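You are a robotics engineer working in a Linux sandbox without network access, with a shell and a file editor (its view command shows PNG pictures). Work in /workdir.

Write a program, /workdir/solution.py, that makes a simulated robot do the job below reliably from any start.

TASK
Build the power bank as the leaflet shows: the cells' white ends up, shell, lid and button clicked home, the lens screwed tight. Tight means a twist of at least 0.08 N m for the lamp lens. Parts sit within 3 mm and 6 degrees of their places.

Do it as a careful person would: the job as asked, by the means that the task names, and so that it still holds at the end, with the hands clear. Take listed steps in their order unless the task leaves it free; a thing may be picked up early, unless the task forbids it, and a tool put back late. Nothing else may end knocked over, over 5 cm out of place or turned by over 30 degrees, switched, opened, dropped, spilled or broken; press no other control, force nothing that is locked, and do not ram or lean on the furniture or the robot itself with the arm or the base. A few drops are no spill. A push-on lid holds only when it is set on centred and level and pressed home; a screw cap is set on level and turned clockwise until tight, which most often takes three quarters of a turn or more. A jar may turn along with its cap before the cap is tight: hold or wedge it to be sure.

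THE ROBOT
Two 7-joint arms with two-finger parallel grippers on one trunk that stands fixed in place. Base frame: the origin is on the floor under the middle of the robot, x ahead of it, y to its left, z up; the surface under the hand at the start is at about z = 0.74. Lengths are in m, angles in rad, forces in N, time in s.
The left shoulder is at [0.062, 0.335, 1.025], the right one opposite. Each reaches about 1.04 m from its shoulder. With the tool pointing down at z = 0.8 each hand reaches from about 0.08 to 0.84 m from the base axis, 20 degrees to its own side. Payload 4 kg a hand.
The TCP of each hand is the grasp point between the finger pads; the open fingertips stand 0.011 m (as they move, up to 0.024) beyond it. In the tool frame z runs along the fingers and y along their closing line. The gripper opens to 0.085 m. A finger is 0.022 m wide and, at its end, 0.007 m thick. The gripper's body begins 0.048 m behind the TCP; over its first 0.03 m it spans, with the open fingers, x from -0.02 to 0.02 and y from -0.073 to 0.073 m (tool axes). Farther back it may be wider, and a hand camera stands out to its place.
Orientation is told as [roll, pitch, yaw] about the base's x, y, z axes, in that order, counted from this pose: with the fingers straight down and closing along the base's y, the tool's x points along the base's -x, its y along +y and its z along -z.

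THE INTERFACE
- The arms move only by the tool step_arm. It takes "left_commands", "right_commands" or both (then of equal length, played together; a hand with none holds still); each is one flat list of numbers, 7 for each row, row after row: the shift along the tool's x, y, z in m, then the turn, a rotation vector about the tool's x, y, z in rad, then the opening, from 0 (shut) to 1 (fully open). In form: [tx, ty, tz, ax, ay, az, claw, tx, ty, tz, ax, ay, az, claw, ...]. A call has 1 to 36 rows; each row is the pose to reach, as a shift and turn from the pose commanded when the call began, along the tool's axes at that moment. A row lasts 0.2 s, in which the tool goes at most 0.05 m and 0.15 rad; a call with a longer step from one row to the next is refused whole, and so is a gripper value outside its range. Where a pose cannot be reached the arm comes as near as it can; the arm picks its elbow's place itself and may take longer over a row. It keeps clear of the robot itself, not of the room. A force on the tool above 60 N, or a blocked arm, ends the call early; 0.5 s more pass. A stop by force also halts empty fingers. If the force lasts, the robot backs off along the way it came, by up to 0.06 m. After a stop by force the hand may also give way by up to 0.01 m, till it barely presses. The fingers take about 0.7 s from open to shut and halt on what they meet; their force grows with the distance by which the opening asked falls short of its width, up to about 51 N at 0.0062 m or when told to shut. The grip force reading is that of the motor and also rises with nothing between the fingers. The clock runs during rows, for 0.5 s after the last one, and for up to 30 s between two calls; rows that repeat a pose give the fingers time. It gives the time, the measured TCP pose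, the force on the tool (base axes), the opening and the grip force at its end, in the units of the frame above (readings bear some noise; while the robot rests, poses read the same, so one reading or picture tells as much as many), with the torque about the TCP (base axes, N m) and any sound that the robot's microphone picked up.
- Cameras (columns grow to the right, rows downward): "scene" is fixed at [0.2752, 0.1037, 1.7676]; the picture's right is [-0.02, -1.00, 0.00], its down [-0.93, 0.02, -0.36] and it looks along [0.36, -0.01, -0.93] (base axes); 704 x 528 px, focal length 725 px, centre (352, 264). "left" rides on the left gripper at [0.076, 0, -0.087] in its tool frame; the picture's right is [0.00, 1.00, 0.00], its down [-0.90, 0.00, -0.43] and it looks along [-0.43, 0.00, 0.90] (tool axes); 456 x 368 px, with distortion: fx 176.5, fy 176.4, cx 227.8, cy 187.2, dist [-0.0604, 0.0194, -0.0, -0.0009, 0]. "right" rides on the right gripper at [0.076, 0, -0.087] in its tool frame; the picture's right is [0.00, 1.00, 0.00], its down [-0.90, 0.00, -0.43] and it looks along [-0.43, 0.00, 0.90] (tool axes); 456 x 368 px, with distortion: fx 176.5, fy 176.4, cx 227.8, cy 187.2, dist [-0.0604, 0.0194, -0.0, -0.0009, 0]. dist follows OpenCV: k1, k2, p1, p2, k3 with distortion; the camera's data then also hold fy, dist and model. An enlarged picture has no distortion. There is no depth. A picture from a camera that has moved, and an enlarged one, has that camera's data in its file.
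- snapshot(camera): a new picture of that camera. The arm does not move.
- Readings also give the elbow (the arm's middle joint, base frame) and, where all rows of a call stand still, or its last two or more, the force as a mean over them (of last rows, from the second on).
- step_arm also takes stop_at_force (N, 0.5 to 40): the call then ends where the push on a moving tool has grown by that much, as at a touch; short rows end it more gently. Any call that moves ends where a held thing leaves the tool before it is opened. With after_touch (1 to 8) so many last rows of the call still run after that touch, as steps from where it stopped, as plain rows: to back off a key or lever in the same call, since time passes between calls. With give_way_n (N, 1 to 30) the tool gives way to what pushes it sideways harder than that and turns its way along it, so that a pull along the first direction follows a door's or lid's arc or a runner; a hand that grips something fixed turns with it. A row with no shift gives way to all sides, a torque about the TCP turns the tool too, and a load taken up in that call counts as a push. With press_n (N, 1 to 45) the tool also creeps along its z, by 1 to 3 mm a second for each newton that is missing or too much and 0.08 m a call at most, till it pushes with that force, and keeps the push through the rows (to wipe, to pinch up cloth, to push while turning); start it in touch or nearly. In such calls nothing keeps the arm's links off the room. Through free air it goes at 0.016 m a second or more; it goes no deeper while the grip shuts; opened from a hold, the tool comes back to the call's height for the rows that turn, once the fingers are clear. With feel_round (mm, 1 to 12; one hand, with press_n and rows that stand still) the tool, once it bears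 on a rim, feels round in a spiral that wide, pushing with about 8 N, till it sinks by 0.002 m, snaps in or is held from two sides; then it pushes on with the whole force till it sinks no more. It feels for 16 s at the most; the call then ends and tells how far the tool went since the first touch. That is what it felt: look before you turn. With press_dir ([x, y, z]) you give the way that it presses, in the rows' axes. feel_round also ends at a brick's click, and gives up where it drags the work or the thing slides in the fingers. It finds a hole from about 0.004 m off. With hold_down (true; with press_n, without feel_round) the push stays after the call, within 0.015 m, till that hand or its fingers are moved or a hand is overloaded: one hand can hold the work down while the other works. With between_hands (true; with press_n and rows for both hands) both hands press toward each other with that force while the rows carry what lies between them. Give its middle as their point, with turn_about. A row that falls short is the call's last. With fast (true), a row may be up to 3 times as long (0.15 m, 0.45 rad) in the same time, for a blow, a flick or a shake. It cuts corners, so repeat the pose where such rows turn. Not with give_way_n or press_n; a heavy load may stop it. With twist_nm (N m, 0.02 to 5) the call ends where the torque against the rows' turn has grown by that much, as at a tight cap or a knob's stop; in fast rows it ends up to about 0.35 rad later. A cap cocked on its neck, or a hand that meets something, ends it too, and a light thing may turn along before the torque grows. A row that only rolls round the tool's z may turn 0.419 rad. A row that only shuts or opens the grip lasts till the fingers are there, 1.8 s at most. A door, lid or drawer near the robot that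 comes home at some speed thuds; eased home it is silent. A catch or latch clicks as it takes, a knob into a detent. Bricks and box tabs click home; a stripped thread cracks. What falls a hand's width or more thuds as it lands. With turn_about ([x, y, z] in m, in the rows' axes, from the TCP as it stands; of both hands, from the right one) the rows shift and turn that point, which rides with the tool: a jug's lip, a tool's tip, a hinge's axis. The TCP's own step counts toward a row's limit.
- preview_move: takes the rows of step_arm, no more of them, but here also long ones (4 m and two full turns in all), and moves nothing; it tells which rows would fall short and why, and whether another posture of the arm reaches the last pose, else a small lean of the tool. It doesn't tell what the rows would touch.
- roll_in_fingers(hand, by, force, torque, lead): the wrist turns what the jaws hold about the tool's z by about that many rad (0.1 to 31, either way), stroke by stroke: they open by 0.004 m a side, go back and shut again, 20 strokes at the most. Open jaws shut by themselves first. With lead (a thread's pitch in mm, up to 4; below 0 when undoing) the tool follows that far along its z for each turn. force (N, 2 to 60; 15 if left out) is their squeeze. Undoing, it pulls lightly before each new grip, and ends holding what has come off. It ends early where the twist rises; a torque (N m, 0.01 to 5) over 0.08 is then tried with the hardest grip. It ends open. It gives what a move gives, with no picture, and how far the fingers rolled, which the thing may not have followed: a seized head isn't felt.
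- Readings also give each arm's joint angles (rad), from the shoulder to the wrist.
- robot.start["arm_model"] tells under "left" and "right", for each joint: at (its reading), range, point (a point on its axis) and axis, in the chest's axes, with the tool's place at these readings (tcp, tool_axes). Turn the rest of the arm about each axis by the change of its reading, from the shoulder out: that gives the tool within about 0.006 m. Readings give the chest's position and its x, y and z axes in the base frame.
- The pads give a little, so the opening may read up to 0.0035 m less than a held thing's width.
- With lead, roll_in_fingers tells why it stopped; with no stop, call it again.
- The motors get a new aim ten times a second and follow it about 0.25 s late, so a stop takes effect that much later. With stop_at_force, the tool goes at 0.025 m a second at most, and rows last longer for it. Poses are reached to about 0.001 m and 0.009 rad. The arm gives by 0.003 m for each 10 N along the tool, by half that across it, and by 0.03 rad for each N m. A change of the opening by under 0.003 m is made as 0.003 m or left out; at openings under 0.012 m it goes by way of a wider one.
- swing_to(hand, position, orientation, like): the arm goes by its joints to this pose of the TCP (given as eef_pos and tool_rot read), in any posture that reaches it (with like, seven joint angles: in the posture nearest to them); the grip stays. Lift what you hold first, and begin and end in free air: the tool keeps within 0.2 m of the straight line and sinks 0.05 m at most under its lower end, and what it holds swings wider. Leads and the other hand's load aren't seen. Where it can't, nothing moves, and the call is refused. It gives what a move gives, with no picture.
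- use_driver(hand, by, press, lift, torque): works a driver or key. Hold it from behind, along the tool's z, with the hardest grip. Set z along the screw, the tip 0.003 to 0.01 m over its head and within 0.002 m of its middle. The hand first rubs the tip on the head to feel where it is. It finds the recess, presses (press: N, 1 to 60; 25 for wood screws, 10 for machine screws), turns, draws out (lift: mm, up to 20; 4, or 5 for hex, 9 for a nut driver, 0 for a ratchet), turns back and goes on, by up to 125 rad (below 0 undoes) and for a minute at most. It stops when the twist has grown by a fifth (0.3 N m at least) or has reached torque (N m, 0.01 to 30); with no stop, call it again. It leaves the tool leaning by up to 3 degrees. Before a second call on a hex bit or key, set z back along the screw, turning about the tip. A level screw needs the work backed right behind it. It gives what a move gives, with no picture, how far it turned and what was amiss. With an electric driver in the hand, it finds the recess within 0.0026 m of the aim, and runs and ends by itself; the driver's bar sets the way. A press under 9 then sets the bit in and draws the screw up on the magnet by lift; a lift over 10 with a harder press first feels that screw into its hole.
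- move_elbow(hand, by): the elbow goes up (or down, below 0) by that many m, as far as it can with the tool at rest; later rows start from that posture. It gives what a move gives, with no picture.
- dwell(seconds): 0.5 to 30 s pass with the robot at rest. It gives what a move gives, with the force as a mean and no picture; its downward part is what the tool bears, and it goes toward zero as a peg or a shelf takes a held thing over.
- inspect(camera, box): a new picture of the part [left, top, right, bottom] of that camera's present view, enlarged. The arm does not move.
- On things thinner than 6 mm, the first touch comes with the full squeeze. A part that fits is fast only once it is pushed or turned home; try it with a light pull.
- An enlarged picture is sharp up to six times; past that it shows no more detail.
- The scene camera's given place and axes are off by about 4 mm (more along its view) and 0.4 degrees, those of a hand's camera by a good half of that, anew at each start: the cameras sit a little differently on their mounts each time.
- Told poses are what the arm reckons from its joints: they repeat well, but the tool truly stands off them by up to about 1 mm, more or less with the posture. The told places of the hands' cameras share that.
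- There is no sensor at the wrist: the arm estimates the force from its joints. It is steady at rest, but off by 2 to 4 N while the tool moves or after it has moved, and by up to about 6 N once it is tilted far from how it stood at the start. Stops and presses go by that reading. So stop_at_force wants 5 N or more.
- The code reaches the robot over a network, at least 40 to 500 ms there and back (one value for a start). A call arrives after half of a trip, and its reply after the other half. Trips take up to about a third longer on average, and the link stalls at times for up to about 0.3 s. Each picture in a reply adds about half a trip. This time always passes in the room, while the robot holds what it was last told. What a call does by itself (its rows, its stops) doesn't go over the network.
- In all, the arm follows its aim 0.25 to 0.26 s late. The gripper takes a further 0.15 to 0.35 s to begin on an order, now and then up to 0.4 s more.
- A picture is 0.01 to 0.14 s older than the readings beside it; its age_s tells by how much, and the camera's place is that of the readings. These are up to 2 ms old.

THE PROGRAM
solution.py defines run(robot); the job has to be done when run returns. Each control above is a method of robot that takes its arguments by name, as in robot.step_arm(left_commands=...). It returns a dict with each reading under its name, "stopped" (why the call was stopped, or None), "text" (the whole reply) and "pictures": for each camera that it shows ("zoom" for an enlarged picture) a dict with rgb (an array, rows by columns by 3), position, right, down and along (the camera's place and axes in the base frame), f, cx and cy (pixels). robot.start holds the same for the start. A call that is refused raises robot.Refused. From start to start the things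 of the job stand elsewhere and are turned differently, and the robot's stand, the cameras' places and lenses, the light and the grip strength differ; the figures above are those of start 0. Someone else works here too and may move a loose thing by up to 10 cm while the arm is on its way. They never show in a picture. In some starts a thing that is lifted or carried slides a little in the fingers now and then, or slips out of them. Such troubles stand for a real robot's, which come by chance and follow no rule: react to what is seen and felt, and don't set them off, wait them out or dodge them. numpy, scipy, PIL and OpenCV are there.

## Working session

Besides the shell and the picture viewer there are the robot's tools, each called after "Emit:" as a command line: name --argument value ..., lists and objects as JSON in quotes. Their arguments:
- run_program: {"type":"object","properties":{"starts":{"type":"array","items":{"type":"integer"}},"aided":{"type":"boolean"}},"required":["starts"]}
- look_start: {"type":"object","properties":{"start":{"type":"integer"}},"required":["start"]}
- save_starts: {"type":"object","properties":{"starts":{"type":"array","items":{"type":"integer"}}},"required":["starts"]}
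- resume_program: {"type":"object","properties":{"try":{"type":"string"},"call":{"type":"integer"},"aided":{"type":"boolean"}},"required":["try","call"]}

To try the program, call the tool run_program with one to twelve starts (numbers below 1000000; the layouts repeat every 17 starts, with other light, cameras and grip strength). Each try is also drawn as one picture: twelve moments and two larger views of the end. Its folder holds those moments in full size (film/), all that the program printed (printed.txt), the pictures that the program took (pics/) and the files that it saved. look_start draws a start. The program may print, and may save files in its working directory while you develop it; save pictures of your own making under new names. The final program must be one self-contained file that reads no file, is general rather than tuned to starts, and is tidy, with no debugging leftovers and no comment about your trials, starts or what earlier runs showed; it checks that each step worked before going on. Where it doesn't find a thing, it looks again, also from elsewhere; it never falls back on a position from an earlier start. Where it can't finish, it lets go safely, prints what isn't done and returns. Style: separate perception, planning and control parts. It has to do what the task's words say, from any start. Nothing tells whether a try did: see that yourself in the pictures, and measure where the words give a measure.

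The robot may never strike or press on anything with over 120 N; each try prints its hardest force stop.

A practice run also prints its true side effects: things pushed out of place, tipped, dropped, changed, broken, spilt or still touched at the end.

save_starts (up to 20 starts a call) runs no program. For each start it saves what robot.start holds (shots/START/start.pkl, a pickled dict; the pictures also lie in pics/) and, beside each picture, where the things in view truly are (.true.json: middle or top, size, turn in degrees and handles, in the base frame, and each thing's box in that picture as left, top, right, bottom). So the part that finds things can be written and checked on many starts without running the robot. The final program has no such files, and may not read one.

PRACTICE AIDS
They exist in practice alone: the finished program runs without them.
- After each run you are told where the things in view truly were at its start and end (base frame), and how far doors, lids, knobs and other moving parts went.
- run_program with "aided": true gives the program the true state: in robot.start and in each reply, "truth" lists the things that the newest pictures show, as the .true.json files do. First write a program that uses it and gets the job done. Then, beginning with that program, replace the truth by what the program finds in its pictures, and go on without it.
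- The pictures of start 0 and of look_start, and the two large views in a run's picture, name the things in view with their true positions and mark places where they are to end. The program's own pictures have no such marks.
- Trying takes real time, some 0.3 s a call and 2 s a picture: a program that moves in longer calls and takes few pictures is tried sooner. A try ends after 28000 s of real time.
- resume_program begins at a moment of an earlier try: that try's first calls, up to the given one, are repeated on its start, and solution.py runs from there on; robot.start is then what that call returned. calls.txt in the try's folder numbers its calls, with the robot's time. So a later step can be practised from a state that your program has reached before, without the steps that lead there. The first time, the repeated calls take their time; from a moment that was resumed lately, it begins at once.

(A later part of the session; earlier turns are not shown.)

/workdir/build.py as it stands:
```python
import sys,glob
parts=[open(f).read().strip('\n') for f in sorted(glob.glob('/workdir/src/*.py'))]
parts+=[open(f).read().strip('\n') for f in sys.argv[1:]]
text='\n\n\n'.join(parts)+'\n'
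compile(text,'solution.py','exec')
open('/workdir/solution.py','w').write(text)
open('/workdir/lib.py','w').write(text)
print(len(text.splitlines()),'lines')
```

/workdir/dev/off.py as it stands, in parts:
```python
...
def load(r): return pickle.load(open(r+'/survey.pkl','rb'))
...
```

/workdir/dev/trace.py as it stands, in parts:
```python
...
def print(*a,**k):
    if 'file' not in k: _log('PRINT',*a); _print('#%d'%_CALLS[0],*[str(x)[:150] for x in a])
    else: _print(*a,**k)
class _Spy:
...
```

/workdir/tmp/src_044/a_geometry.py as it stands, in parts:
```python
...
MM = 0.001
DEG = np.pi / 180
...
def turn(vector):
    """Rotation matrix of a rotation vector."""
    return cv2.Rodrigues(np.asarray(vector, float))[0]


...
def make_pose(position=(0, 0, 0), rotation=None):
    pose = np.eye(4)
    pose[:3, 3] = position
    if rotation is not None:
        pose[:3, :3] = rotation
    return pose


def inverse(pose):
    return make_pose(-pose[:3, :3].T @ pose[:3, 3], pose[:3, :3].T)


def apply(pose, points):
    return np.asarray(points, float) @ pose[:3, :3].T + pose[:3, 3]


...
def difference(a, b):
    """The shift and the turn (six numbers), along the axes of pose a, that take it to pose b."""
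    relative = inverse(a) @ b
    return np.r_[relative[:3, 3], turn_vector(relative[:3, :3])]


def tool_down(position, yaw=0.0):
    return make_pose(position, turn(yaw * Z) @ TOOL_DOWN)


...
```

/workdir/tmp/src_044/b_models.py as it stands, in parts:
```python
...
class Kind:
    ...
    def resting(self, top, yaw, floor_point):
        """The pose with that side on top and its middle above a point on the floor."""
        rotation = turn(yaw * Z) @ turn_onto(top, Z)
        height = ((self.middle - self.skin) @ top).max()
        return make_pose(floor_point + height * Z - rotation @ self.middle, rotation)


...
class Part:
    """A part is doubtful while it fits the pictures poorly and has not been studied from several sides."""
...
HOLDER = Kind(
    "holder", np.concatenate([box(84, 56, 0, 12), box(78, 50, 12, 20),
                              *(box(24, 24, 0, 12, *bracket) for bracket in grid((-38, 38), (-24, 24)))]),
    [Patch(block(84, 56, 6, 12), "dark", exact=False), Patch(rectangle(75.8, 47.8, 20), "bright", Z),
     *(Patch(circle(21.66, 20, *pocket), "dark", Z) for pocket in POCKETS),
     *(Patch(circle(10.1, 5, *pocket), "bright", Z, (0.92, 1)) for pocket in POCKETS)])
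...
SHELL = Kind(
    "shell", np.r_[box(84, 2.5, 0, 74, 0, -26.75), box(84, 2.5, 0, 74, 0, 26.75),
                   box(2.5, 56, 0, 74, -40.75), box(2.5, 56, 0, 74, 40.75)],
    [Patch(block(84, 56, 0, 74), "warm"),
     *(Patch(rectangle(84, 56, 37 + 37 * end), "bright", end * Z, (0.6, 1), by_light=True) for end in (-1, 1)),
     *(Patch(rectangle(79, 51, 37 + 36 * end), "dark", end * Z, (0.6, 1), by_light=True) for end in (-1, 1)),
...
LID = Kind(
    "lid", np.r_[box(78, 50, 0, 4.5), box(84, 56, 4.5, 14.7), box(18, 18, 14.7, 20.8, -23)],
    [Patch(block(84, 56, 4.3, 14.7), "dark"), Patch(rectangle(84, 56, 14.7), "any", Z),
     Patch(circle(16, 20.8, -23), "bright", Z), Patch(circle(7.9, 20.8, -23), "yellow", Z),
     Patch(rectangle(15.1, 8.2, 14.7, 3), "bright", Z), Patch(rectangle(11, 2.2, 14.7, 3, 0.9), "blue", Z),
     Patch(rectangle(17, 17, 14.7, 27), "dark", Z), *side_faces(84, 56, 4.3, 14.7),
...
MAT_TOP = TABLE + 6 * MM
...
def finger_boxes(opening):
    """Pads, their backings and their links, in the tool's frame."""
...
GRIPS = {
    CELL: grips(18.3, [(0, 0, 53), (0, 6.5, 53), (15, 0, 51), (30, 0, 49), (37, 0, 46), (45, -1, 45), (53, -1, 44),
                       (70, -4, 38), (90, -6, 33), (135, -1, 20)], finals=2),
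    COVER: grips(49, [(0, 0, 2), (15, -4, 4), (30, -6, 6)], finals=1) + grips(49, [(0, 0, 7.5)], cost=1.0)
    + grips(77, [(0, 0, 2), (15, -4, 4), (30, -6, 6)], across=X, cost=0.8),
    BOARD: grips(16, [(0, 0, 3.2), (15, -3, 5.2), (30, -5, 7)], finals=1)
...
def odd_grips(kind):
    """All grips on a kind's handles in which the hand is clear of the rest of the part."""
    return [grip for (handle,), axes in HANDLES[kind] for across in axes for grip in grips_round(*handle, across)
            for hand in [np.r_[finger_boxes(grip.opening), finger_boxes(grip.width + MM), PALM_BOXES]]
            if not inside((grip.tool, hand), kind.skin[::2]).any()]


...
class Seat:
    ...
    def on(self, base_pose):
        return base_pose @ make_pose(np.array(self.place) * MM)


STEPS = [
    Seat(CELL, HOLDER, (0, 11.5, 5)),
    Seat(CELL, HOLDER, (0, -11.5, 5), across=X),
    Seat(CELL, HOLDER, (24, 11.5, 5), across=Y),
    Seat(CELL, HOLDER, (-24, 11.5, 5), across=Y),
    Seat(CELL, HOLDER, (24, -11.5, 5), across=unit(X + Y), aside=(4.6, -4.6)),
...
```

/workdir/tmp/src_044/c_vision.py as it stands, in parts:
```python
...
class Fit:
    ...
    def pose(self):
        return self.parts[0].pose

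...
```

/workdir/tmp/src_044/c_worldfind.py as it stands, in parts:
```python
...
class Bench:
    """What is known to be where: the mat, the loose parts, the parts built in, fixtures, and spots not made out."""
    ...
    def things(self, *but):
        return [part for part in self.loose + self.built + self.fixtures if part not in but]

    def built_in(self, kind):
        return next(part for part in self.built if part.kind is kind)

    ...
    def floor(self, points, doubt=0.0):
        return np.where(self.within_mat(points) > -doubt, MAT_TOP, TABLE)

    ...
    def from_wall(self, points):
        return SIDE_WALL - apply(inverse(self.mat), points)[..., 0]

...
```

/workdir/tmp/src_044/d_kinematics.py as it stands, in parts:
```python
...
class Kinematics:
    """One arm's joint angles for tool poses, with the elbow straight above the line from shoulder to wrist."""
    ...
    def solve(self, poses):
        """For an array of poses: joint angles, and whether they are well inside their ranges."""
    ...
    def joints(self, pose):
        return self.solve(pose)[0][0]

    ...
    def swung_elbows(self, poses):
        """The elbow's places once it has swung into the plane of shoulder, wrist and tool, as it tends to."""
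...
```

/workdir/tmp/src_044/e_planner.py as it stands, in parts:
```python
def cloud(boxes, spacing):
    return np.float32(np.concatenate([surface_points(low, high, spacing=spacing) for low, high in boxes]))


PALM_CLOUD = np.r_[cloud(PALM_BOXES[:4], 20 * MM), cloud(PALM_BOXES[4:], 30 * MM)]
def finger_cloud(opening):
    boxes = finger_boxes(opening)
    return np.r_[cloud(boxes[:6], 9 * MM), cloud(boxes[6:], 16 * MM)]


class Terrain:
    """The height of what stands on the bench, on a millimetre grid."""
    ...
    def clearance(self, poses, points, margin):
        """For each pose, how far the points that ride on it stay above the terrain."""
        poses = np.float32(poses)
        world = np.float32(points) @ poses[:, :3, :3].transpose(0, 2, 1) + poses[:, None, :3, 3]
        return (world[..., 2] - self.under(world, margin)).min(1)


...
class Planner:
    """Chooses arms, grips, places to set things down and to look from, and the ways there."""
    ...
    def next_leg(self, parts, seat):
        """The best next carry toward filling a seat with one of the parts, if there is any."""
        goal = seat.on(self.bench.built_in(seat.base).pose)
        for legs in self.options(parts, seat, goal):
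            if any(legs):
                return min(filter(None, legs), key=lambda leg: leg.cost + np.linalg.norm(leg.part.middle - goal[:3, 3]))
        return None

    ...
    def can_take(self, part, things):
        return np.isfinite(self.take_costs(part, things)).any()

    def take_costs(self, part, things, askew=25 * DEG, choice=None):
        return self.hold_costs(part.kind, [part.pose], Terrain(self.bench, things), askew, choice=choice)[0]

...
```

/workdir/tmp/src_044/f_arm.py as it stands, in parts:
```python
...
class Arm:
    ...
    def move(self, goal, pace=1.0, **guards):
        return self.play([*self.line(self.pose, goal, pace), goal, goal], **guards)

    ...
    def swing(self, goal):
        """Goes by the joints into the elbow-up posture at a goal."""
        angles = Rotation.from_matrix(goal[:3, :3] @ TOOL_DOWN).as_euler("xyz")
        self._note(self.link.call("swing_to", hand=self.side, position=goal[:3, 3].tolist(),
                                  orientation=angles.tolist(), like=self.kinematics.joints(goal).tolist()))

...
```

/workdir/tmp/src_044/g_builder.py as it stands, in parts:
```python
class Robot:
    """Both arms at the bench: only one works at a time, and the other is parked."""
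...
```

```bash
cd /workdir && cat src/d_kinematics.py; sed -n '/^LID = /,$p' src/b_models.py; ls runs/045_start165/pics | tail -3; cat runs/045_start165/pics/427_zoom.json
```

```text
# ======================================================================================== planning

class Kinematics:
    """One arm's joint angles for tool poses, with the elbow straight above the line from shoulder to wrist."""

    LOWEST = np.array([-2.0, 0.15, -0.1, 0.42, -1.9, 0.3, -2.72])
    HIGHEST = np.array([2.0, 2.0, 0.1, 2.35, 1.9, 1.9, 2.72])

    def __init__(self, model, chest):
        points, axes = np.array(model["point"]), np.array(model["axis"])
        tool = Rotation.from_matrix(np.array(model["tool_axes"]).T).as_matrix()
        for k in reversed(range(7)):
            back = turn(-model["at"][k] * unit(axes[k]))
            tool, axes[k:] = back @ tool, axes[k:] @ back.T
        self.upright_tool = tool
        self.signs = np.sign(axes[:, 1] + axes[:, 2])
        self.shoulder = apply(chest, points[1])
        self.upper, self.fore, self.hand = np.linalg.norm(np.diff([*points[1::2], model["tcp"]], axis=0), axis=1)

    def solve(self, poses):
        """For an array of poses: joint angles, and whether they are well inside their ranges."""
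        poses = np.reshape(poses, (-1, 4, 4))
        reach = poses[:, :3, 3] - self.hand * poses[:, :3, 2] - self.shoulder
        span = np.linalg.norm(reach, axis=1)
        bend = np.arccos(np.clip((span ** 2 - self.upper ** 2 - self.fore ** 2) / (2 * self.upper * self.fore), -1, 1))
        rise = np.arctan2(self.fore * np.sin(bend), self.upper + self.fore * np.cos(bend))
        lean = np.arccos(reach[:, 2] / span) - rise
        heading = np.arctan2(reach[:, 1], reach[:, 0])
        forearm = Rotation.from_euler("ZY", np.c_[heading, lean + bend]).as_matrix()
        wrist = forearm.transpose(0, 2, 1) @ poses[:, :3, :3] @ self.upright_tool.T
        twist, flex = np.arctan2(wrist[:, 1, 2], wrist[:, 0, 2]), np.arccos(np.clip(wrist[:, 2, 2], -1, 1))
        roll = np.arctan2(wrist[:, 2, 1], -wrist[:, 2, 0])
        joints = self.signs * np.c_[heading, lean, 0 * lean, bend, twist, flex, roll]
        return joints, ((joints > self.LOWEST) & (joints < self.HIGHEST)).all(1)

    def joints(self, pose):
        return self.solve(pose)[0][0]

    def strain(self, poses):
        """A cost for each pose that grows toward the ends of the joints' ranges, and is infinite beyond them."""
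        joints, in_range = self.solve(poses)
        room = np.minimum(joints - self.LOWEST, self.HIGHEST - joints)[:, [1, 3, 4, 5, 6]]
        return np.where(in_range, 0.02 * np.abs(joints[:, 6]) + (np.maximum(0.3 - room, 0) ** 2).sum(1) * 5, np.inf)

    def roll_between(self, start, joints, goal):
        """The roll from a pose, held with these joint angles, to a goal, the way round that the wrist has room for."""
        short = tilt_and_roll(start, goal)[1]
        path = np.r_[[joints], self.solve(between(start, goal, np.linspace(0, 1, 30), short))[0]]
        winding = (path * self.signs)[:, [4, 6]].sum(1)
        return short + winding[-1] - np.unwrap(winding)[-1]

    def way(self, start, joints, goal):
        """The stops on the way to a goal, each with the roll that leads to it.

        From one slant to another the tool goes by way of upright: in line with the forearm, the wrist would flip.
        """
        if min(angle_between(a, b) for a, b in itertools.combinations([start[:3, 2], goal[:3, 2], -Z], 2)) < 25 * DEG:
            return [(goal, self.roll_between(start, joints, goal))]
        upright = tool_down((start[:3, 3] + goal[:3, 3]) / 2)
        roll = (joints[6] + self.joints(goal)[6]) / 2 - self.joints(upright)[6]
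        upright = upright @ make_pose(rotation=turn(roll * self.signs[6] * Z))
        return self.way(start, joints, upright) + self.way(upright, self.joints(upright), goal)

    def swung_elbows(self, poses):
        """The elbow's places once it has swung into the plane of shoulder, wrist and tool, as it tends to."""
        reach = poses[:, :3, 3] - self.hand * poses[:, :3, 2] - self.shoulder
        span = np.linalg.norm(reach, axis=1, keepdims=True)
        along = np.minimum((self.upper ** 2 - self.fore ** 2 + span ** 2) / (2 * span), self.upper)
        outward = np.cross(reach, np.cross(reach, poses[:, :3, 2]))
        outward /= np.linalg.norm(outward, axis=1, keepdims=True) + 1e-12
        return self.shoulder + along * reach / span + np.sqrt(self.upper ** 2 - along ** 2) * outward

    def drawn_in(self, pose):
        """The pose, moved level toward the shoulder if it is out of reach."""
        reach = pose[:3, 3] - self.hand * pose[:3, 2] - self.shoulder
        most = np.sqrt(max((self.upper + self.fore - 0.014) ** 2 - reach[2] ** 2, 0))
        return shifted(pose, -unit(reach * [1, 1, 0]) * max(np.linalg.norm(reach[:2]) - most, 0))
LID = Kind(
    "lid", np.r_[box(78, 50, 0, 4.5), box(84, 56, 4.5, 14.7), box(18, 18, 14.7, 20.8, -23)],
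    [Patch(block(84, 56, 4.3, 14.7), "dark"), Patch(rectangle(84, 56, 14.7), "any", Z),
     Patch(circle(16, 20.8, -23), "bright", Z), Patch(circle(7.9, 20.8, -23), "yellow", Z),
     Patch(rectangle(15.1, 8.2, 14.7, 3), "bright", Z), Patch(rectangle(11, 2.2, 14.7, 3, 0.9), "blue", Z),
     Patch(rectangle(17, 17, 14.7, 27), "dark", Z), *side_faces(84, 56, 4.3, 14.7),
     *(Patch(rectangle(*size), "any", -Z, (0.5, 1)) for size in ((84, 56, 4.3), (78.6, 50.6, 0.5), (75, 47, 0.5)))],
    symmetry=1, tops=(Z, -Z), flat=True)
LENS = Kind(
    "lens", np.r_[box(27.6, 27.6, 0, 14.3), box(16, 16, 14.3, 19)],
    [Patch(circle(26.9, 14), "any", Z), Patch(dome(22.8, 13.75, 19), "any", Z, (0, 1)),
     Patch(cylinder(27.6, 0, 13.9), "any", Z, (-0.5, 0.5)),
     Patch(circle(28, 0), "any", -Z), Patch(circle(18, 0), "any", -Z, (0.1, 1))],
    symmetry=24, tops=(Z, -Z, X), grain=0.5 * MM, flat=True, tips_back=40 * DEG)
BUTTON = Kind(
    "button", box(14, 14, 0, 15),
    [Patch(np.r_[block(14, 14, 1, 14), block(12, 12, 0, 15)], "warm"),
     Patch(circle(6.1, 15), "bright", Z, (0.5, 1)), Patch(circle(3.9, 15), "dark", Z, (0.5, 1))],
    hues=("warm",), symmetry=4, tops=(Z, X, -Z),
    twins=(np.pi * X, *(side * np.pi / 2 * axis for axis in (X, Y) for side in (-1, 1))),
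    mark=Mark(circle(5, 15), circle(9, 15), Z, "bright", 0.3))

KINDS_BY_COLOUR = {"purple": [CELL], "warm": [SHELL, BUTTON], "green": [BOARD], "dark": [HOLDER, LID, LENS],
                   "pale": [COVER, LENS, BOARD, CELL], "black": [BOARD]}

# The bench, in the mat's frame: x along the mat to the right, y away from the robot.
WORK_AREA = np.array([[-700, -440], [585, 340]]) * MM
NEXT_WORKPLACE = np.r_[box(400, 360, -6, 15, -763, -231), box(400, 115, -6, 60, -773, -116),
                       box(400, 80, -6, 140, -833, 2), box(400, 130, -6, 265, -833, 105),
                       box(400, 210, -6, 100, -820, 275)]
SIDE_WALL = 610 * MM
LEAFLET_FOOT, LEAFLET_LEAN, LEAFLET = 168 * MM, 30 * DEG, box(600, 200, -10, 305, 0, 100)
TABLE = 0.74
MAT_TOP = TABLE + 6 * MM
MAT_COLOUR = np.array([84.0, 116.5, 99.5])

FULL_OPENING = 0.085
CAMERA_MOUNT = make_pose([0.076, 0, -0.087], turn(-25.5 * DEG * Y) @ turn(90 * DEG * Z))


def fingertip(opening):
    """How far the fingertips stand beyond the TCP: they swing forward as the gripper shuts."""
    return np.sqrt(0.0571 ** 2 - (opening / 2 - 0.005) ** 2) - 0.032


def finger_boxes(opening):
    """Pads, their backings and their links, in the tool's frame."""
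    gap, tip = opening / 2 / MM, fingertip(opening) / MM
    shapes = [(16, 6.8, tip - 3, tip), (22, 6.8, tip - 38, tip - 2.6),
              (15, 13.5, tip - 38, tip - 6), (36, 31, -60, tip - 37)]
    return np.concatenate([box(width, thickness, back, front, 0, side * (gap + thickness / 2))
                           for width, thickness, back, front in shapes for side in (-1, 1)])


PALM_BOXES = np.r_[box(40, 146, -105, -46), box(76, 76, -150, -76), box(26, 32, -126, -87, -42),
                   box(34, 32, -121, -87, 77), box(122, 102, -168, -143, 15), box(96, 96, -300, -168)]


def pad_faces(opening):
    """The pads' grey side faces, which the hand's own camera sees."""
    gap, tip = opening / 2 / MM, fingertip(opening) / MM
    face = grid([11], (gap + 1.64, gap + 6.73), (tip - 37.4, tip - 3.4)) * MM
    return [Patch(face * [1, side, 1], "bright", X) for side in (-1, 1)]


# ======================================================================================== the job

@dataclass
class Grip:
    """The tool's pose in a part's frame. A part is only built in with a final grip."""
    tool: np.ndarray
    width: float
    final: bool
    cost: float

    @property
    def opening(self):
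        return min(self.width + 12 * MM, FULL_OPENING)


def grips(width, stances, finals=0, across=Y, top=Z, origin=(0, 0, 0), cost=0.0):
    """Grips across a width. A stance is the tool's lean from the top in degrees, and the tips' place aside and up."""
    found = []
    for index, (lean, aside, up) in enumerate(stances):
        for side in np.cross(across, top) * np.array([[1], [-1]])[:2 if lean % 180 or aside else 1]:
            along = -np.cos(lean * DEG) * top - np.sin(lean * DEG) * side
            tcp = (origin + aside * side + up * top) * MM - fingertip(width * MM) * along
            for closing in (across, -across):
                tool = make_pose(tcp, np.c_[np.cross(closing, along), closing, along])
                found.append(Grip(tool, width * MM, index < finals, cost))
    return found


GRIPS = {
    CELL: grips(18.3, [(0, 0, 53), (0, 6.5, 53), (15, 0, 51), (30, 0, 49), (37, 0, 46), (45, -1, 45), (53, -1, 44),
                       (70, -4, 38), (90, -6, 33), (135, -1, 20)], finals=2),
    COVER: grips(49, [(0, 0, 2), (15, -4, 4), (30, -6, 6)], finals=1) + grips(49, [(0, 0, 7.5)], cost=1.0)
    + grips(77, [(0, 0, 2), (15, -4, 4), (30, -6, 6)], across=X, cost=0.8),
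    BOARD: grips(16, [(0, 0, 3.2), (15, -3, 5.2), (30, -5, 7)], finals=1)
    + grips(16, [(0, 0, 3.2), (15, -3, 5.2), (30, -5, 7)], across=X, cost=0.2),
    SHELL: grips(56, [(0, 0, 49), (15, 0, 51), (30, 4, 54), (45, 24, 56), (90, 17, 37), (135, 24, 18),
                      (180, 0, 25)], finals=1)
    + grips(74, [(0, 0, 8), (15, 0, 10), (30, 4, 12)], across=Z, top=Y, origin=(0, 0, 37), cost=0.2)
    + grips(2.5, [(45, -13, 64), (135, -13, 10)], across=X, origin=(40.75, 0, 0)),
    LID: grips(56, [(0, 0, 6.5), (15, -2, 6.5), (30, -5, 7)], finals=1)
    + grips(56, [(0, 0, 10), (0, 20, 7), (15, 20, 7)], cost=0.6),
    LENS: grips(27.6, [(0, 0, 3.5), (15, -2, 5), (30, -4, 7), (45, 0, 8)], finals=1)
    + grips(27.6, [(0, 0, 8)], cost=0.4),
    BUTTON: grips(14, [(0, 0, 9), (0, 0, 3), (20, -2, 5.5), (45, 0.7, 8.2), (90, -4, 7.5), (90, 2, 7.5),
                       (135, 0.7, 6.8), (180, 0, 12)], finals=1),
}

# Where else a part can be held if need be: boxes within it, and the axes that the fingers may close along.
HANDLES = {
    CELL: [(box(4, 18.3, 1, 64), [Y]), (box(12, 12, 0, 65), [Z])],
    COVER: [(COVER.boxes[:1], [X, Y, Z])],
    BOARD: [(BOARD.boxes[:1], [X, Y, Z]), (BOARD.boxes[1:], [X, Y])],
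    SHELL: [(box(84, 56, 0, 74), [Y]), (SHELL.boxes[:1], [Y, Z]), (SHELL.boxes[2:3], [X, Z])],
    LID: [(LID.boxes[1:2], [Y]), (box(84, 56, 0, 14.7), [Z])],
    LENS: [(box(4, 27.6, 1, 13), [Y])],
    BUTTON: [(box(12, 14, 1, 14), [Y]), (box(12, 12, 0, 15), [Z])],
}


def grips_round(low, high, across):
    """Grips from every side on a box, at several places along it and biting more or less deep."""
    points, width = surface_points(low, high, spacing=2 * MM), (high - low) @ across
    for lean in np.arange(0, 360, 15) * DEG:
        top = turn(lean * across) @ np.roll(across, 1)
        side = np.cross(across, top)
        asides = points @ side
        for aside in np.linspace(asides.min(), asides.max(), 2 * int(np.ptp(asides) / (40 * MM)) + 3)[1:-1]:
            edge = (points @ top)[np.abs(asides - aside) < 6 * MM].max()
            origin = (aside * side + edge * top + (low + high) / 2 * across) / MM
            for bite, cost in ((4, 1.0), (8, 0.3), (16, 0.0)):
                yield from grips(width / MM, [(0, 0, -bite)], 0, across, top, origin, cost + (width < 3 * MM))


@functools.lru_cache(None)
def odd_grips(kind):
    """All grips on a kind's handles in which the hand is clear of the rest of the part."""
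    return [grip for (handle,), axes in HANDLES[kind] for across in axes for grip in grips_round(*handle, across)
            for hand in [np.r_[finger_boxes(grip.opening), finger_boxes(grip.width + MM), PALM_BOXES]]
            if not inside((grip.tool, hand), kind.skin[::2]).any()]


@dataclass(eq=False)
class Seat:
    """A part's place on another, and how it gets there.

    The part comes to rest that far above its place until it is fastened: by a "push" while it is still held,
    by a "press" of the fingertips, press_gap apart, or by a "screw" thread.
    Between cells the fingers close across a given direction, and stand aside to clear the neighbours.
    """
    kind: Kind
    base: Kind
    place: tuple
    rest: float = 0.0
    fastening: str = None
    press_gap: float = 0.0
    across: np.ndarray = None
    aside: tuple = (0, 0)

    def on(self, base_pose):
        return base_pose @ make_pose(np.array(self.place) * MM)


STEPS = [
    Seat(CELL, HOLDER, (0, 11.5, 5)),
    Seat(CELL, HOLDER, (0, -11.5, 5), across=X),
    Seat(CELL, HOLDER, (24, 11.5, 5), across=Y),
    Seat(CELL, HOLDER, (-24, 11.5, 5), across=Y),
    Seat(CELL, HOLDER, (24, -11.5, 5), across=unit(X + Y), aside=(4.6, -4.6)),
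    Seat(CELL, HOLDER, (-24, -11.5, 5), across=unit(X - Y), aside=(-4.6, -4.6)),
    Seat(COVER, HOLDER, (0, 0, 63)),
    Seat(BOARD, COVER, (0, 0, 11)),
    Seat(SHELL, COVER, (0, 0, -51), rest=1 * MM, fastening="push"),
    Seat(LID, SHELL, (0, 0, 69.2), rest=1 * MM, fastening="press", press_gap=28 * MM),
    Seat(LENS, LID, (-23, 0, 14.8), rest=2 * MM, fastening="screw"),
    Seat(BUTTON, LID, (27, 0, 8.8), rest=1 * MM, fastening="press"),
]
634_zoom.png
637_zoom.json
637_zoom.png
{"position": [0.6572, 0.026, 1.1363], "right": [0.8659, -0.5001, 0.0036], "down": [-0.4521, -0.7796, 0.4334], "along": [-0.214, -0.3769, -0.9012], "f": 922.6, "cx": -258.8, "cy": 189.9, "age_s": 0.023}
```

```bash
cd /workdir && cat > dev/t_165.py <<'EOF'
import sys; sys.path.insert(0,'/workdir/dev')
from off import *
def setup(start,mat_xy,yaw=-90):
    s=pickle.load(open('/workdir/shots/%d/start.pkl'%start,'rb'))
    chest=make_pose(s["chest position"],np.transpose(s["chest axes"]))
    b=Bench(make_pose([*mat_xy,MAT_TOP],turn(yaw*DEG*Z)))
    return b,Planner(b,{sd:Kinematics(s['arm_model'][sd],chest) for sd in Planner.SIDES})
def build_to(b,n):
    b.built=[Part(HOLDER,b.mat@make_pose([0,-.015,0]))]
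    for seat in STEPS[:n]: b.built.append(Part(seat.kind,seat.on(b.built_in(seat.base).pose)))
if __name__=='__main__':
  for start in (165,148):
    b,pl=setup(start,(.66,.08)); build_to(b,9)
    print(start,pl.kinematics['right'].shoulder)
    for dx,dy,dyaw in ((0,0,0),(2,0,0),(0,-2,0),(2,-2,0),(0,0,2),(0,0,-2),(-2,2,0)):
        lid=Part(LID,LID.resting(Z,(-84+dyaw)*DEG,np.array([.764+dx*MM,-.251+dy*MM,MAT_TOP])),True); b.loose=[lid]
        c=pl.take_costs(lid,b.things(lid)); l=pl.next_leg([lid],STEPS[9])
        print(dx,dy,dyaw,np.isfinite(c).sum(),np.isfinite(pl.take_costs(lid,b.things(lid),50*DEG,odd_grips(LID))).sum(),l and (l.side,l.ending,round(l.cost,2)))
EOF
python3 dev/t_165.py
```

```text
165 [ 0.06 -0.34  1.02]
0 0 0 0 2 ('right', 'tipping', 0.46)
2 0 0 0 0 None
0 -2 0 0 4 ('right', 'tipping', 0.46)
2 -2 0 0 0 None
0 0 2 0 2 ('right', 'tipping', 0.47)
0 0 -2 2 16 ('right', 'standing', 2.71)
-2 2 0 8 28 ('right', 'standing', 2.61)
148 [ 0.06 -0.34  1.02]
0 0 0 8 28 ('right', 'standing', 2.6)
2 0 0 0 2 ('right', 'tipping', 0.46)
0 -2 0 8 32 ('right', 'standing', 2.59)
2 -2 0 0 4 ('right', 'tipping', 0.45)
0 0 2 8 29 ('right', 'standing', 2.6)
0 0 -2 10 38 ('right', 'standing', 2.6)
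-2 2 0 10 38 ('right', 'standing', 2.54)
```

```bash
cd /workdir && cat > dev/t_165b.py <<'EOF'
import sys; sys.path.insert(0,'/workdir/dev')
from t_165 import *
b,pl=setup(165,(.66,.08)); build_to(b,9)
lid=Part(LID,LID.resting(Z,(-84)*DEG,np.array([.765,-.251,MAT_TOP])),True); b.loose=[lid]
T=Terrain(b,b.things(lid)); K=pl.kinematics['right']
for g in GRIPS[LID]:
    tool=lid.pose@g.tool
    stops=np.array([tool,tool@make_pose(-pl.HOVER*Z),make_pose(.06*Z)@tool])
    j,ok=K.solve(stops)
    fingers = np.r_[finger_cloud(g.opening), cloud(finger_boxes(g.width)[:4], 20 * MM)]
    print(tool[:3,2],tool[:3,0],ok*1,'q4',j[:,3],'q5..7',j[0,4:],'elbow %.2f'%b.from_wall(K.swung_elbows(stops)).min(),'fing %.1f palm %.1f'%(T.clearance(tool[None],fingers,2*MM)[0]*1e3,T.clearance(tool[None],PALM_CLOUD,7*MM)[0]*1e3))
import json
for n in range(17):
    t=json.load(open('shots/%d/pics/000_scene.true.json'%n)); t=t if isinstance(t,list) else t.get('things',t)
    m=[x for x in t if 'green work' in x['name']]; l=[x for x in t if 'leaflet' in x['name']]
    if m and l: print(n,np.array(l[0].get('centre',l[0].get('middle')))-m[0].get('centre',m[0].get('middle')),l[0].get('size'),l[0].get('turn',l[0].get('yaw')))
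EOF
python3 dev/t_165b.py
```

```text
[ 0.  0. -1.] [-0.1   0.99  0.  ] [1 0 0] q4 [0.49 0.41 0.4 ] q5..7 [-0.    1.37  1.56] elbow 0.24 fing 6.5 palm 46.1
[ 0.  0. -1.] [ 0.1  -0.99  0.  ] [1 0 0] q4 [0.49 0.41 0.4 ] q5..7 [ 0.    1.37 -1.58] elbow 0.24 fing 6.5 palm 46.1
[-0.03  0.26 -0.97] [-0.1   0.96  0.26] [1 0 0] q4 [0.46 0.36 0.37] q5..7 [-0.26  1.41  1.72] elbow 0.17 fing 4.4 palm 71.3
[-0.03  0.26 -0.97] [ 0.1  -0.96 -0.26] [1 0 0] q4 [0.46 0.36 0.37] q5..7 [-0.26  1.41 -1.42] elbow 0.17 fing 4.4 palm 71.3
[ 0.03 -0.26 -0.97] [-0.1   0.96 -0.26] [1 0 0] q4 [0.43 0.32 0.33] q5..7 [0.26 1.43 1.4 ] elbow 0.30 fing 4.4 palm 38.7
[ 0.03 -0.26 -0.97] [ 0.1  -0.96  0.26] [1 0 0] q4 [0.43 0.32 0.33] q5..7 [ 0.26  1.43 -1.74] elbow 0.30 fing 4.4 palm 38.7
[-0.05  0.5  -0.87] [-0.09  0.86  0.5 ] [0 0 0] q4 [0.3  0.   0.22] q5..7 [-0.51  1.54  1.83] elbow 0.13 fing 3.0 palm 60.4
[-0.05  0.5  -0.87] [ 0.09 -0.86 -0.5 ] [0 0 0] q4 [0.3  0.   0.22] q5..7 [-0.51  1.54 -1.31] elbow 0.13 fing 3.0 palm 58.9
[ 0.05 -0.5  -0.87] [-0.09  0.86 -0.5 ] [0 0 0] q4 [0.21 0.   0.05] q5..7 [0.51 1.6  1.32] elbow 0.34 fing 3.0 palm 32.1
[ 0.05 -0.5  -0.87] [ 0.09 -0.86  0.5 ] [0 0 0] q4 [0.21 0.   0.05] q5..7 [ 0.51  1.6  -1.82] elbow 0.34 fing 3.0 palm 32.1
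[ 0.  0. -1.] [-0.1   0.99  0.  ] [1 0 0] q4 [0.49 0.4  0.39] q5..7 [-0.    1.38  1.56] elbow 0.24 fing 10.0 palm 49.6
[ 0.  0. -1.] [ 0.1  -0.99  0.  ] [1 0 0] q4 [0.49 0.4  0.39] q5..7 [ 0.    1.38 -1.58] elbow 0.24 fing 10.0 palm 49.6
[ 0.  0. -1.] [-0.1   0.99  0.  ] [1 0 0] q4 [0.49 0.41 0.4 ] q5..7 [-0.    1.37  1.59] elbow 0.23 fing 13.0 palm 73.3
[ 0.  0. -1.] [ 0.1  -0.99  0.  ] [1 0 0] q4 [0.49 0.41 0.4 ] q5..7 [ 0.    1.37 -1.56] elbow 0.23 fing 13.0 palm 73.3
[ 0.  0. -1.] [-0.1   0.99  0.  ] [1 0 0] q4 [0.48 0.4  0.39] q5..7 [-0.    1.37  1.53] elbow 0.25 fing 7.0 palm 46.6
[ 0.  0. -1.] [ 0.1  -0.99  0.  ] [1 0 0] q4 [0.48 0.4  0.39] q5..7 [ 0.    1.37 -1.61] elbow 0.25 fing 7.0 palm 46.6
[-0.03  0.26 -0.97] [-0.1   0.96  0.26] [1 0 0] q4 [0.42 0.31 0.33] q5..7 [-0.26  1.43  1.75] elbow 0.16 fing 10.9 palm 71.8
[-0.03  0.26 -0.97] [ 0.1  -0.96 -0.26] [1 0 0] q4 [0.42 0.31 0.33] q5..7 [-0.26  1.43 -1.4 ] elbow 0.16 fing 10.9 palm 71.8
[ 0.03 -0.26 -0.97] [-0.1   0.96 -0.26] [0 0 0] q4 [0.38 0.24 0.27] q5..7 [0.26 1.46 1.38] elbow 0.31 fing 4.9 palm 43.5
[ 0.03 -0.26 -0.97] [ 0.1  -0.96  0.26] [0 0 0] q4 [0.38 0.24 0.27] q5..7 [ 0.26  1.46 -1.77] elbow 0.31 fing 4.9 palm 43.5
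9 [0.27 0.01 0.13] [0.42, 0.193, 0.265] -91.0
10 [0.27 0.02 0.13] [0.42, 0.193, 0.265] -92.0
```

```bash
cd /workdir; cat src/f_arm.py; python3 -c "
import pickle
s=pickle.load(open('shots/165/start.pkl','rb')); print(s['arm_model']['right']['range'])"; cat > dev/reach.py <<'EOF'
np.set_printoptions(suppress=True,precision=2,linewidth=200,legacy='1.25')
def run(robot):
    R=Robot(robot); arm=R.arms['right']; K=arm.kinematics
    R.arms['left'].swing(tool_down([0.45, 0.48, 1.03], 90 * DEG))
    arm.swing(tool_down([0.6,-0.25,.95],-90*DEG))
    for x in (.72,.74,.745,.75,.753,.756,.759,.762,.765,.72):
        g=tool_down([x,-.25,.92],-90*DEG)
        st=arm.move(g); m=difference(arm.pose,g)
        print(x,'q4 %.2f'%K.joints(g)[3],st,m[:3]*1e3,m[3:]/DEG,arm.joints,np.array(arm.link.robot.last['right_force']) if hasattr(arm.link.robot,'last') else '')
_run2=run
def run(robot): _run2(_Spy(robot))
EOF
python3 build.py dev/trace.py dev/reach.py
```

```text
# ======================================================================================== control

class Link:
    """Makes the calls to the robot, and notes when something is heard to snap home in any of them."""

    def __init__(self, robot):
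        self.robot, self.start, self.snapped = robot, robot.start, False

    def call(self, control, **arguments):
        try:
            reply = getattr(self.robot, control)(**arguments)
        except self.robot.Refused as refusal:
            raise Trouble(f"{control} was refused: {refusal}") from None
        self.snapped |= "snap" in reply["text"].partition("heard:")[2].partition("\n")[0]
        return reply


class Arm:
    """One arm with its gripper and camera."""

    ROW_TIME, ROW_SHIFT, ROW_TURN, CALL_TURN, TOUCH = 0.2, 0.042, 0.14, 2.6, 9.0

    def __init__(self, link, side):
        self.link, self.side = link, side
        chest = make_pose(link.start["chest position"], np.transpose(link.start["chest axes"]))
        self.kinematics = Kinematics(link.start["arm_model"][side], chest)
        self.lens = link.start["pictures"][side]
        self.mount, self.gains, self.reading_error = CAMERA_MOUNT, np.ones(3), np.zeros(3)
        self.opening = FULL_OPENING
        self._note(link.start)

    def _note(self, reply):
        rotation = Rotation.from_euler("xyz", reply[self.side + "_tool_rot"]).as_matrix() @ TOOL_DOWN
        self.pose = make_pose(reply[self.side + "_eef_pos"] + self.reading_error, rotation)
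        self.joints, self.width = np.array(reply[self.side + "_joint angles"]), reply[self.side + "_width"]
        return reply

    def play(self, poses, **guards):
        """Runs the tool through the poses, one a row; returns why it stopped early, if it did."""
        poses, stopped = list(poses), None
        while poses and not stopped:
            step = difference(self.pose, poses[0])
            if np.linalg.norm(step[:3]) > 0.0499 or np.linalg.norm(step[3:]) > 0.1499:
                return "the arm fell short of its path"
            rows = []
            while poses and len(rows) < 36 and np.linalg.norm(difference(self.pose, poses[0])[3:]) < self.CALL_TURN:
                rows += [[*difference(self.pose, poses.pop(0)), self.opening / FULL_OPENING]]
            reply = self.link.call("step_arm", **{self.side + "_commands": np.ravel(rows).tolist()}, **guards)
            stopped = self._note(reply)["stopped"]
        return stopped

    def line(self, start, goal, pace=1.0, roll=None):
        """Poses, a row apart and easing in and out, on the straight way to a goal."""
        tilt, short_roll = tilt_and_roll(start, goal)
        roll = short_roll if roll is None else roll
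        shift_rows, tilt_rows = distance(start, goal) / self.ROW_SHIFT, np.linalg.norm(tilt) / self.ROW_TURN
        rows = np.hypot(tilt_rows, max(shift_rows, abs(roll) / self.ROW_TURN))
        speeds = np.r_[0.5, np.ones(int(rows / pace)), 0.5]
        return between(start, goal, np.cumsum(speeds) / speeds.sum(), roll)

    def move(self, goal, pace=1.0, **guards):
        return self.play([*self.line(self.pose, goal, pace), goal, goal], **guards)

    def set_opening(self, opening):
        self.opening = float(np.clip(opening, 0, FULL_OPENING))
        return self.play([self.pose] * 2)

    def feel_to(self, goal, near, speed=0.012):
        """Moves slowly to a goal or until the tool touches something; tells whether it came that near to the goal.

        The force reading is rough, so a touch farther off counts only once it is felt twice at the same place.
        """
        for _ in range(4):
            start = self.pose
            stopped = self.move(goal, speed * self.ROW_TIME / self.ROW_SHIFT, stop_at_force=self.TOUCH) or ""
            if distance(self.pose, goal) < near or distance(self.pose, start) < MM or "force" not in stopped:
                break
        return distance(self.pose, goal) < near

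    def press_until_click(self):
        """Presses along the fingers, harder and harder, and eases off again; tells whether something snapped home.

        The force reading may be a few newtons high, so a last push goes a little past the hardest press.
        """
        for force in (15, 25, 32, 39, 45):
            if not self.link.snapped:
                self.play([self.pose] * 8, press_n=force)
        if not self.link.snapped:
            self.play(self.pose @ make_pose(depth * MM * Z) for depth in (2, 4, 5, 5, 5, 5, 2, 0))
        self.play([self.pose] * 8, press_n=8)
        return self.link.snapped

    def screw(self, angle, torque, pitch):
        """Turns what is between the fingers by up to an angle; returns how far, and why it stopped sooner if it did."""
        turned, way, stopped = 0.0, float(np.sign(angle)), None
        while turned < abs(angle) - 0.1 and not stopped:
            reply = self._note(self.link.call("roll_in_fingers", hand=self.side, by=angle - way * turned, force=15,
                                              torque=torque, lead=way * pitch / MM))
            turned, stopped = turned + max(abs(reply["fingers rolled"]), 0.1), reply["stopped"]
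        return turned, stopped or ""

    def swing(self, goal):
        """Goes by the joints into the elbow-up posture at a goal."""
        angles = Rotation.from_matrix(goal[:3, :3] @ TOOL_DOWN).as_euler("xyz")
        self._note(self.link.call("swing_to", hand=self.side, position=goal[:3, 3].tolist(),
                                  orientation=angles.tolist(), like=self.kinematics.joints(goal).tolist()))

    def wound_up(self):
        """Whether the joints have drifted far from the elbow-up posture."""
        return np.abs(self.joints - self.kinematics.joints(self.pose)).max() > 1.3

    def look(self, points):
        """An enlarged picture that takes in the points. Its camera's pose tells the tool's better than readings do."""
        local = apply(inverse(self.pose @ self.mount), points)
        flat = local[:, :2] / np.maximum(local[:, 2:], 0.3 * np.linalg.norm(local, axis=1, keepdims=True))
        squared = (flat ** 2).sum(1, keepdims=True).clip(0, 3)
        k1, k2 = self.lens["dist"][:2]
        pixels = self.lens["f"] * flat * (1 + k1 * squared + k2 * squared ** 2) + [self.lens["cx"], self.lens["cy"]]
        full = np.array(self.lens["rgb"].shape[1::-1])
        pixels = pixels.clip(0, full)
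        size = full * np.clip((np.ptp(pixels, axis=0) / full).max(), 1 / 6, 1)
        corner = np.clip((pixels.min(0) + pixels.max(0) - size) / 2, 0, full - size)
        window = np.r_[corner, corner + size].round().astype(int).tolist()
        picture = self.link.call("inspect", camera=self.side, box=window)["pictures"]["zoom"]
        axes = Rotation.from_matrix(np.transpose([picture["right"], picture["down"], picture["along"]])).as_matrix()
        tool = make_pose(picture["position"], axes) @ inverse(CAMERA_MOUNT)
        self.reading_error = self.reading_error + tool[:3, 3] - self.pose[:3, 3]
        self.pose = tool
        return View(picture, tool @ self.mount, tool, self.width, self.gains)

    def look_at(self, point, radius):
        return self.look(point + radius * circle(2 / MM, 0, count=8) @ (self.pose @ self.mount)[:3, :3].T)

    def look_wide(self):
        return self.look(apply(self.pose @ self.mount, rectangle(6, 6, 1)))

    def calibrate(self):
        """Finds how the camera sits on the gripper."""
        for opening in (0.059, 0.045, 0.07):
            self.set_opening(opening)
            tip, side = fingertip(opening), opening / 2 + 0.016
            pads = box_corners([0.011, -side, tip - 0.045], [0.011, side, tip + 0.006])
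            mount = calibrate(self.look(apply(self.pose, pads)), self.width)
            if mount is not None:
                self.mount = mount
                return
        raise Trouble(f"the {self.side} camera does not show its fingers")
[[-3.05433, 3.05433], [-2.19911, 2.19911], [-3.05433, 3.05433], [0.03491, 2.53073], [-3.05433, 3.05433], [-2.04204, 2.04204], [-3.05433, 3.05433]]
2340 lines
```

Emit:
run_program --starts '[165]' --aided true

```text
start 165: the program ran to its end; ended at 27 s after 12 calls; force stops 0; side effects: none; picture: runs/047_start165/film.png
truly, at the start (base frame, m): lithium cell middle [0.541, -0.002, 0.778], turned -18.0 degrees; lithium cell middle [0.541, 0.282, 0.778], turned -13.0 degrees; lithium cell middle [0.554, 0.063, 0.778], turned 146.0 degrees; lithium cell middle [0.747, 0.134, 0.778], turned -54.0 degrees; lithium cell middle [0.8, -0.013, 0.778], turned -123.0 degrees; lithium cell middle [0.624, 0.351, 0.778], turned 83.0 degrees; contact cover middle [0.706, 0.265, 0.755], turned -65.0 degrees; charging board middle [0.735, -0.08, 0.759], turned -90.0 degrees; power bank shell middle [0.616, -0.044, 0.774], turned 36.0 degrees; power bank lid middle [0.764, -0.251, 0.756], turned -84.0 degrees; power button middle [0.483, -0.128, 0.747], turned 59.0 degrees; lamp lens middle [0.498, -0.07, 0.752], turned -42.0 degrees; cell holder middle [0.645, 0.08, 0.756], turned -90.0 degrees; green work mat middle [0.66, 0.08, 0.747], turned -90.0 degrees
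truly, at the end (base frame, m): lithium cell middle [0.541, -0.002, 0.778], turned -18.0 degrees; lithium cell middle [0.541, 0.282, 0.778], turned -13.0 degrees; lithium cell middle [0.554, 0.063, 0.778], turned 146.0 degrees; lithium cell middle [0.747, 0.134, 0.778], turned -54.0 degrees; lithium cell middle [0.8, -0.013, 0.778], turned -123.0 degrees; lithium cell middle [0.624, 0.351, 0.778], turned 83.0 degrees; contact cover middle [0.706, 0.265, 0.755], turned -65.0 degrees; charging board middle [0.735, -0.08, 0.759], turned -90.0 degrees; power bank shell middle [0.616, -0.044, 0.774], turned 36.0 degrees; power bank lid middle [0.764, -0.251, 0.756], turned -84.0 degrees; power button middle [0.483, -0.128, 0.747], turned 59.0 degrees; lamp lens middle [0.498, -0.07, 0.752], turned -42.0 degrees; white plug middle [0.427, 0.669, 0.751], turned -90.0 degrees; mini computer middle [0.542, 0.697, 0.774], turned -90.0 degrees; cell holder middle [0.645, 0.08, 0.756], turned -90.0 degrees; green work mat middle [0.66, 0.08, 0.747], turned -90.0 degrees
#3 0.72 q4 0.65 None [-0.3 -0.2  0.2] [ 0.11 -0.11  0.22] [ 0.12  0.99 -0.    0.67  0.    1.48  1.46] [0.3 0.4 1.6]
#4 0.74 q4 0.46 None [ 1.  -0.1 -0. ] [ 0.11  0.23 -0.24] [0.12 1.07 0.01 0.48 0.   1.58 1.45] [0.8 0.1 1.7]
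#5 0.745 q4 0.39 None [-0.7  0.4 -0.1] [ 0.11  0.23 -0.24] [0.12 1.1  0.01 0.43 0.   1.61 1.45] [1.2 1.1 1.4]
#6 0.75 q4 0.32 None [-0.   0.3  0.1] [-0.4  -0.29  0.33] [ 0.11  1.15  0.    0.33 -0.01  1.68  1.46] [0.3 0.8 0.8]
#7 0.753 q4 0.26 None [-0.1 -0.7 -0.2] [ 0.29  0.23 -0.18] [ 0.12  1.15  0.01  0.31 -0.    1.67  1.45] [0.9 1.6 0.6]
#8 0.756 q4 0.20 None [0.5 0.3 0.3] [-0.17 -0.29 -0.18] [ 0.11  1.19  0.01  0.23 -0.01  1.73  1.46] [1.5 0.7 0.3]
#9 0.759 q4 0.08 None [ 0.1 -0.4  0.3] [0.29 0.23 0.28] [ 0.12  1.2   0.01  0.2  -0.01  1.74  1.46] [ 1.  -0.6  1.4]
#10 0.762 q4 0.00 None [0.  0.7 0.1] [ 0.   -0.29 -0.24] [ 0.11  1.27  0.01  0.04 -0.01  1.83  1.46] [0.7 0.  0.9]
#11 0.765 q4 0.00 None [-0.3   2.3  -0.89] [ 0.23  0.29 -0.18] [ 0.12  1.28  0.03  0.03 -0.02  1.83  1.46] [-0.1 -0.2  1.7]
#12 0.72 q4 0.65 None [ 0.31 -2.69  1.31] [-0.29 -0.23  0.28] [ 0.12  1.    0.03  0.62 -0.03  1.52  1.47] [-0.6 -1.1  1.3]
```

```bash
cd /workdir && python3 build.py; cat runs/046_start165/trace.txt | cut -c1-200
```

```text
2234 linescat: runs/046_start165/trace.txt: No such file or directory
```

```bash
cd /workdir; cat > dev/t_reach.py <<'EOF'
import sys; sys.path.insert(0,'/workdir/dev')
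from t_165 import *
import json,re
# layouts from the saved starts
def layout(n):
    T={}
    for f in glob.glob('/workdir/shots/%d/pics/*.true.json'%n):
        t=json.load(open(f)); t=t if isinstance(t,list) else t.get('things',t)
        for x in t: T[x['name'],tuple(np.round(x['centre'],2))]=x
    return list(T.values())
rng=np.random.default_rng(1); names=sys.argv[1].split(','); N=int(sys.argv[2]); bad=[]
for name in names:
  K=KINDS[name]; k=[i for i,s in enumerate(STEPS) if s.kind is K][0]; res=Counter(); t0=time.time()
  for n in range(17):
    L=layout(n); m=[x for x in L if 'green work' in x['name']][0]
    ps=[x for x in L if name in x['name'] and 'holder' not in x['name']]
    if not ps: continue
    b,pl=setup(n,m['centre'][:2]); build_to(b,k)
    for _ in range(N):
        x=ps[rng.integers(len(ps))]; a=rng.uniform(0,2*np.pi); d=rng.uniform(.04,.1)
        p=np.array(x['centre'][:2])+d*np.array([np.cos(a),np.sin(a)]); p=np.r_[p,float(b.floor(np.r_[p,0],.02))]
        top=Y if K is SHELL and rng.random()<.7 else Z
        part=Part(K,K.resting(top,rng.uniform(0,2*np.pi),p),True)
        loc=apply(inverse(b.mat),part.skin)
        if (loc[:,1]>.165).any() and abs(loc[:,0]).min()<.21 or np.linalg.norm((part.middle-b.built[0].middle)[:2])<K.radius+.055: continue
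        b.loose=[part]
        ok=pl.can_take(part,b.things(part)); odd=ok or np.isfinite(pl.take_costs(part,b.things(part),50*DEG,odd_grips(K))).any()
        res['ok' if ok else 'odd' if odd else 'NONE']+=1
        if not odd: bad.append((name,n,part.pose,np.linalg.norm((part.middle-pl.kinematics['right'].shoulder)[:2]),np.linalg.norm((part.middle-pl.kinematics['left'].shoulder)[:2]),apply(inverse(b.mat),part.middle)))
  print(name,dict(res),'%.0fs'%(time.time()-t0),flush=True)
pickle.dump(bad,open('/workdir/tmp/bad_%s.pkl'%names[0],'wb'))
for x in bad[:14]: print(x[0],x[1],'r %.2f'%min(x[3:5]),np.round(x[5][:2]*1e3))
EOF
(OMP_NUM_THREADS=1 python3 dev/t_reach.py lid,cover,board 20 > tmp/l1.txt 2>&1 & OMP_NUM_THREADS=1 python3 dev/t_reach.py shell,lens,button,cell 20 > tmp/l2.txt 2>&1; wait; cat tmp/l1.txt tmp/l2.txt)
```

```text
lid {'ok': 271, 'odd': 23, 'NONE': 26} 78s
cover {'ok': 224} 33s
board {'ok': 274} 38s
lid 0 r 0.74 [281. 114.]
lid 0 r 0.79 [304. 171.]
lid 0 r 0.78 [263. 151.]
lid 1 r 0.75 [296. 139.]
lid 1 r 0.75 [270. 134.]
lid 3 r 0.71 [320. 143.]
lid 3 r 0.73 [297. 165.]
lid 3 r 0.77 [252. 196.]
lid 5 r 0.76 [317. 196.]
lid 5 r 0.75 [340. 191.]
lid 6 r 0.77 [425. 167.]
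lid 6 r 0.80 [342. 194.]
lid 6 r 0.76 [400. 157.]
lid 8 r 0.71 [360. 113.]
shell {'ok': 248} 33s
lens {'ok': 296, 'NONE': 16} 51s
button {'ok': 340} 38s
cell {'ok': 288} 61s
lens 7 r 0.80 [258. 196.]
lens 7 r 0.79 [244. 186.]
lens 8 r 0.82 [278. 211.]
lens 8 r 0.80 [251. 187.]
lens 8 r 0.79 [315. 183.]
lens 8 r 0.82 [274. 206.]
lens 11 r 0.79 [282. 175.]
lens 11 r 0.82 [271. 208.]
lens 11 r 0.80 [282. 184.]
lens 11 r 0.78 [314. 175.]
lens 11 r 0.80 [275. 182.]
lens 11 r 0.81 [240. 185.]
lens 14 r 0.82 [276. 200.]
lens 14 r 0.79 [244. 163.]
```

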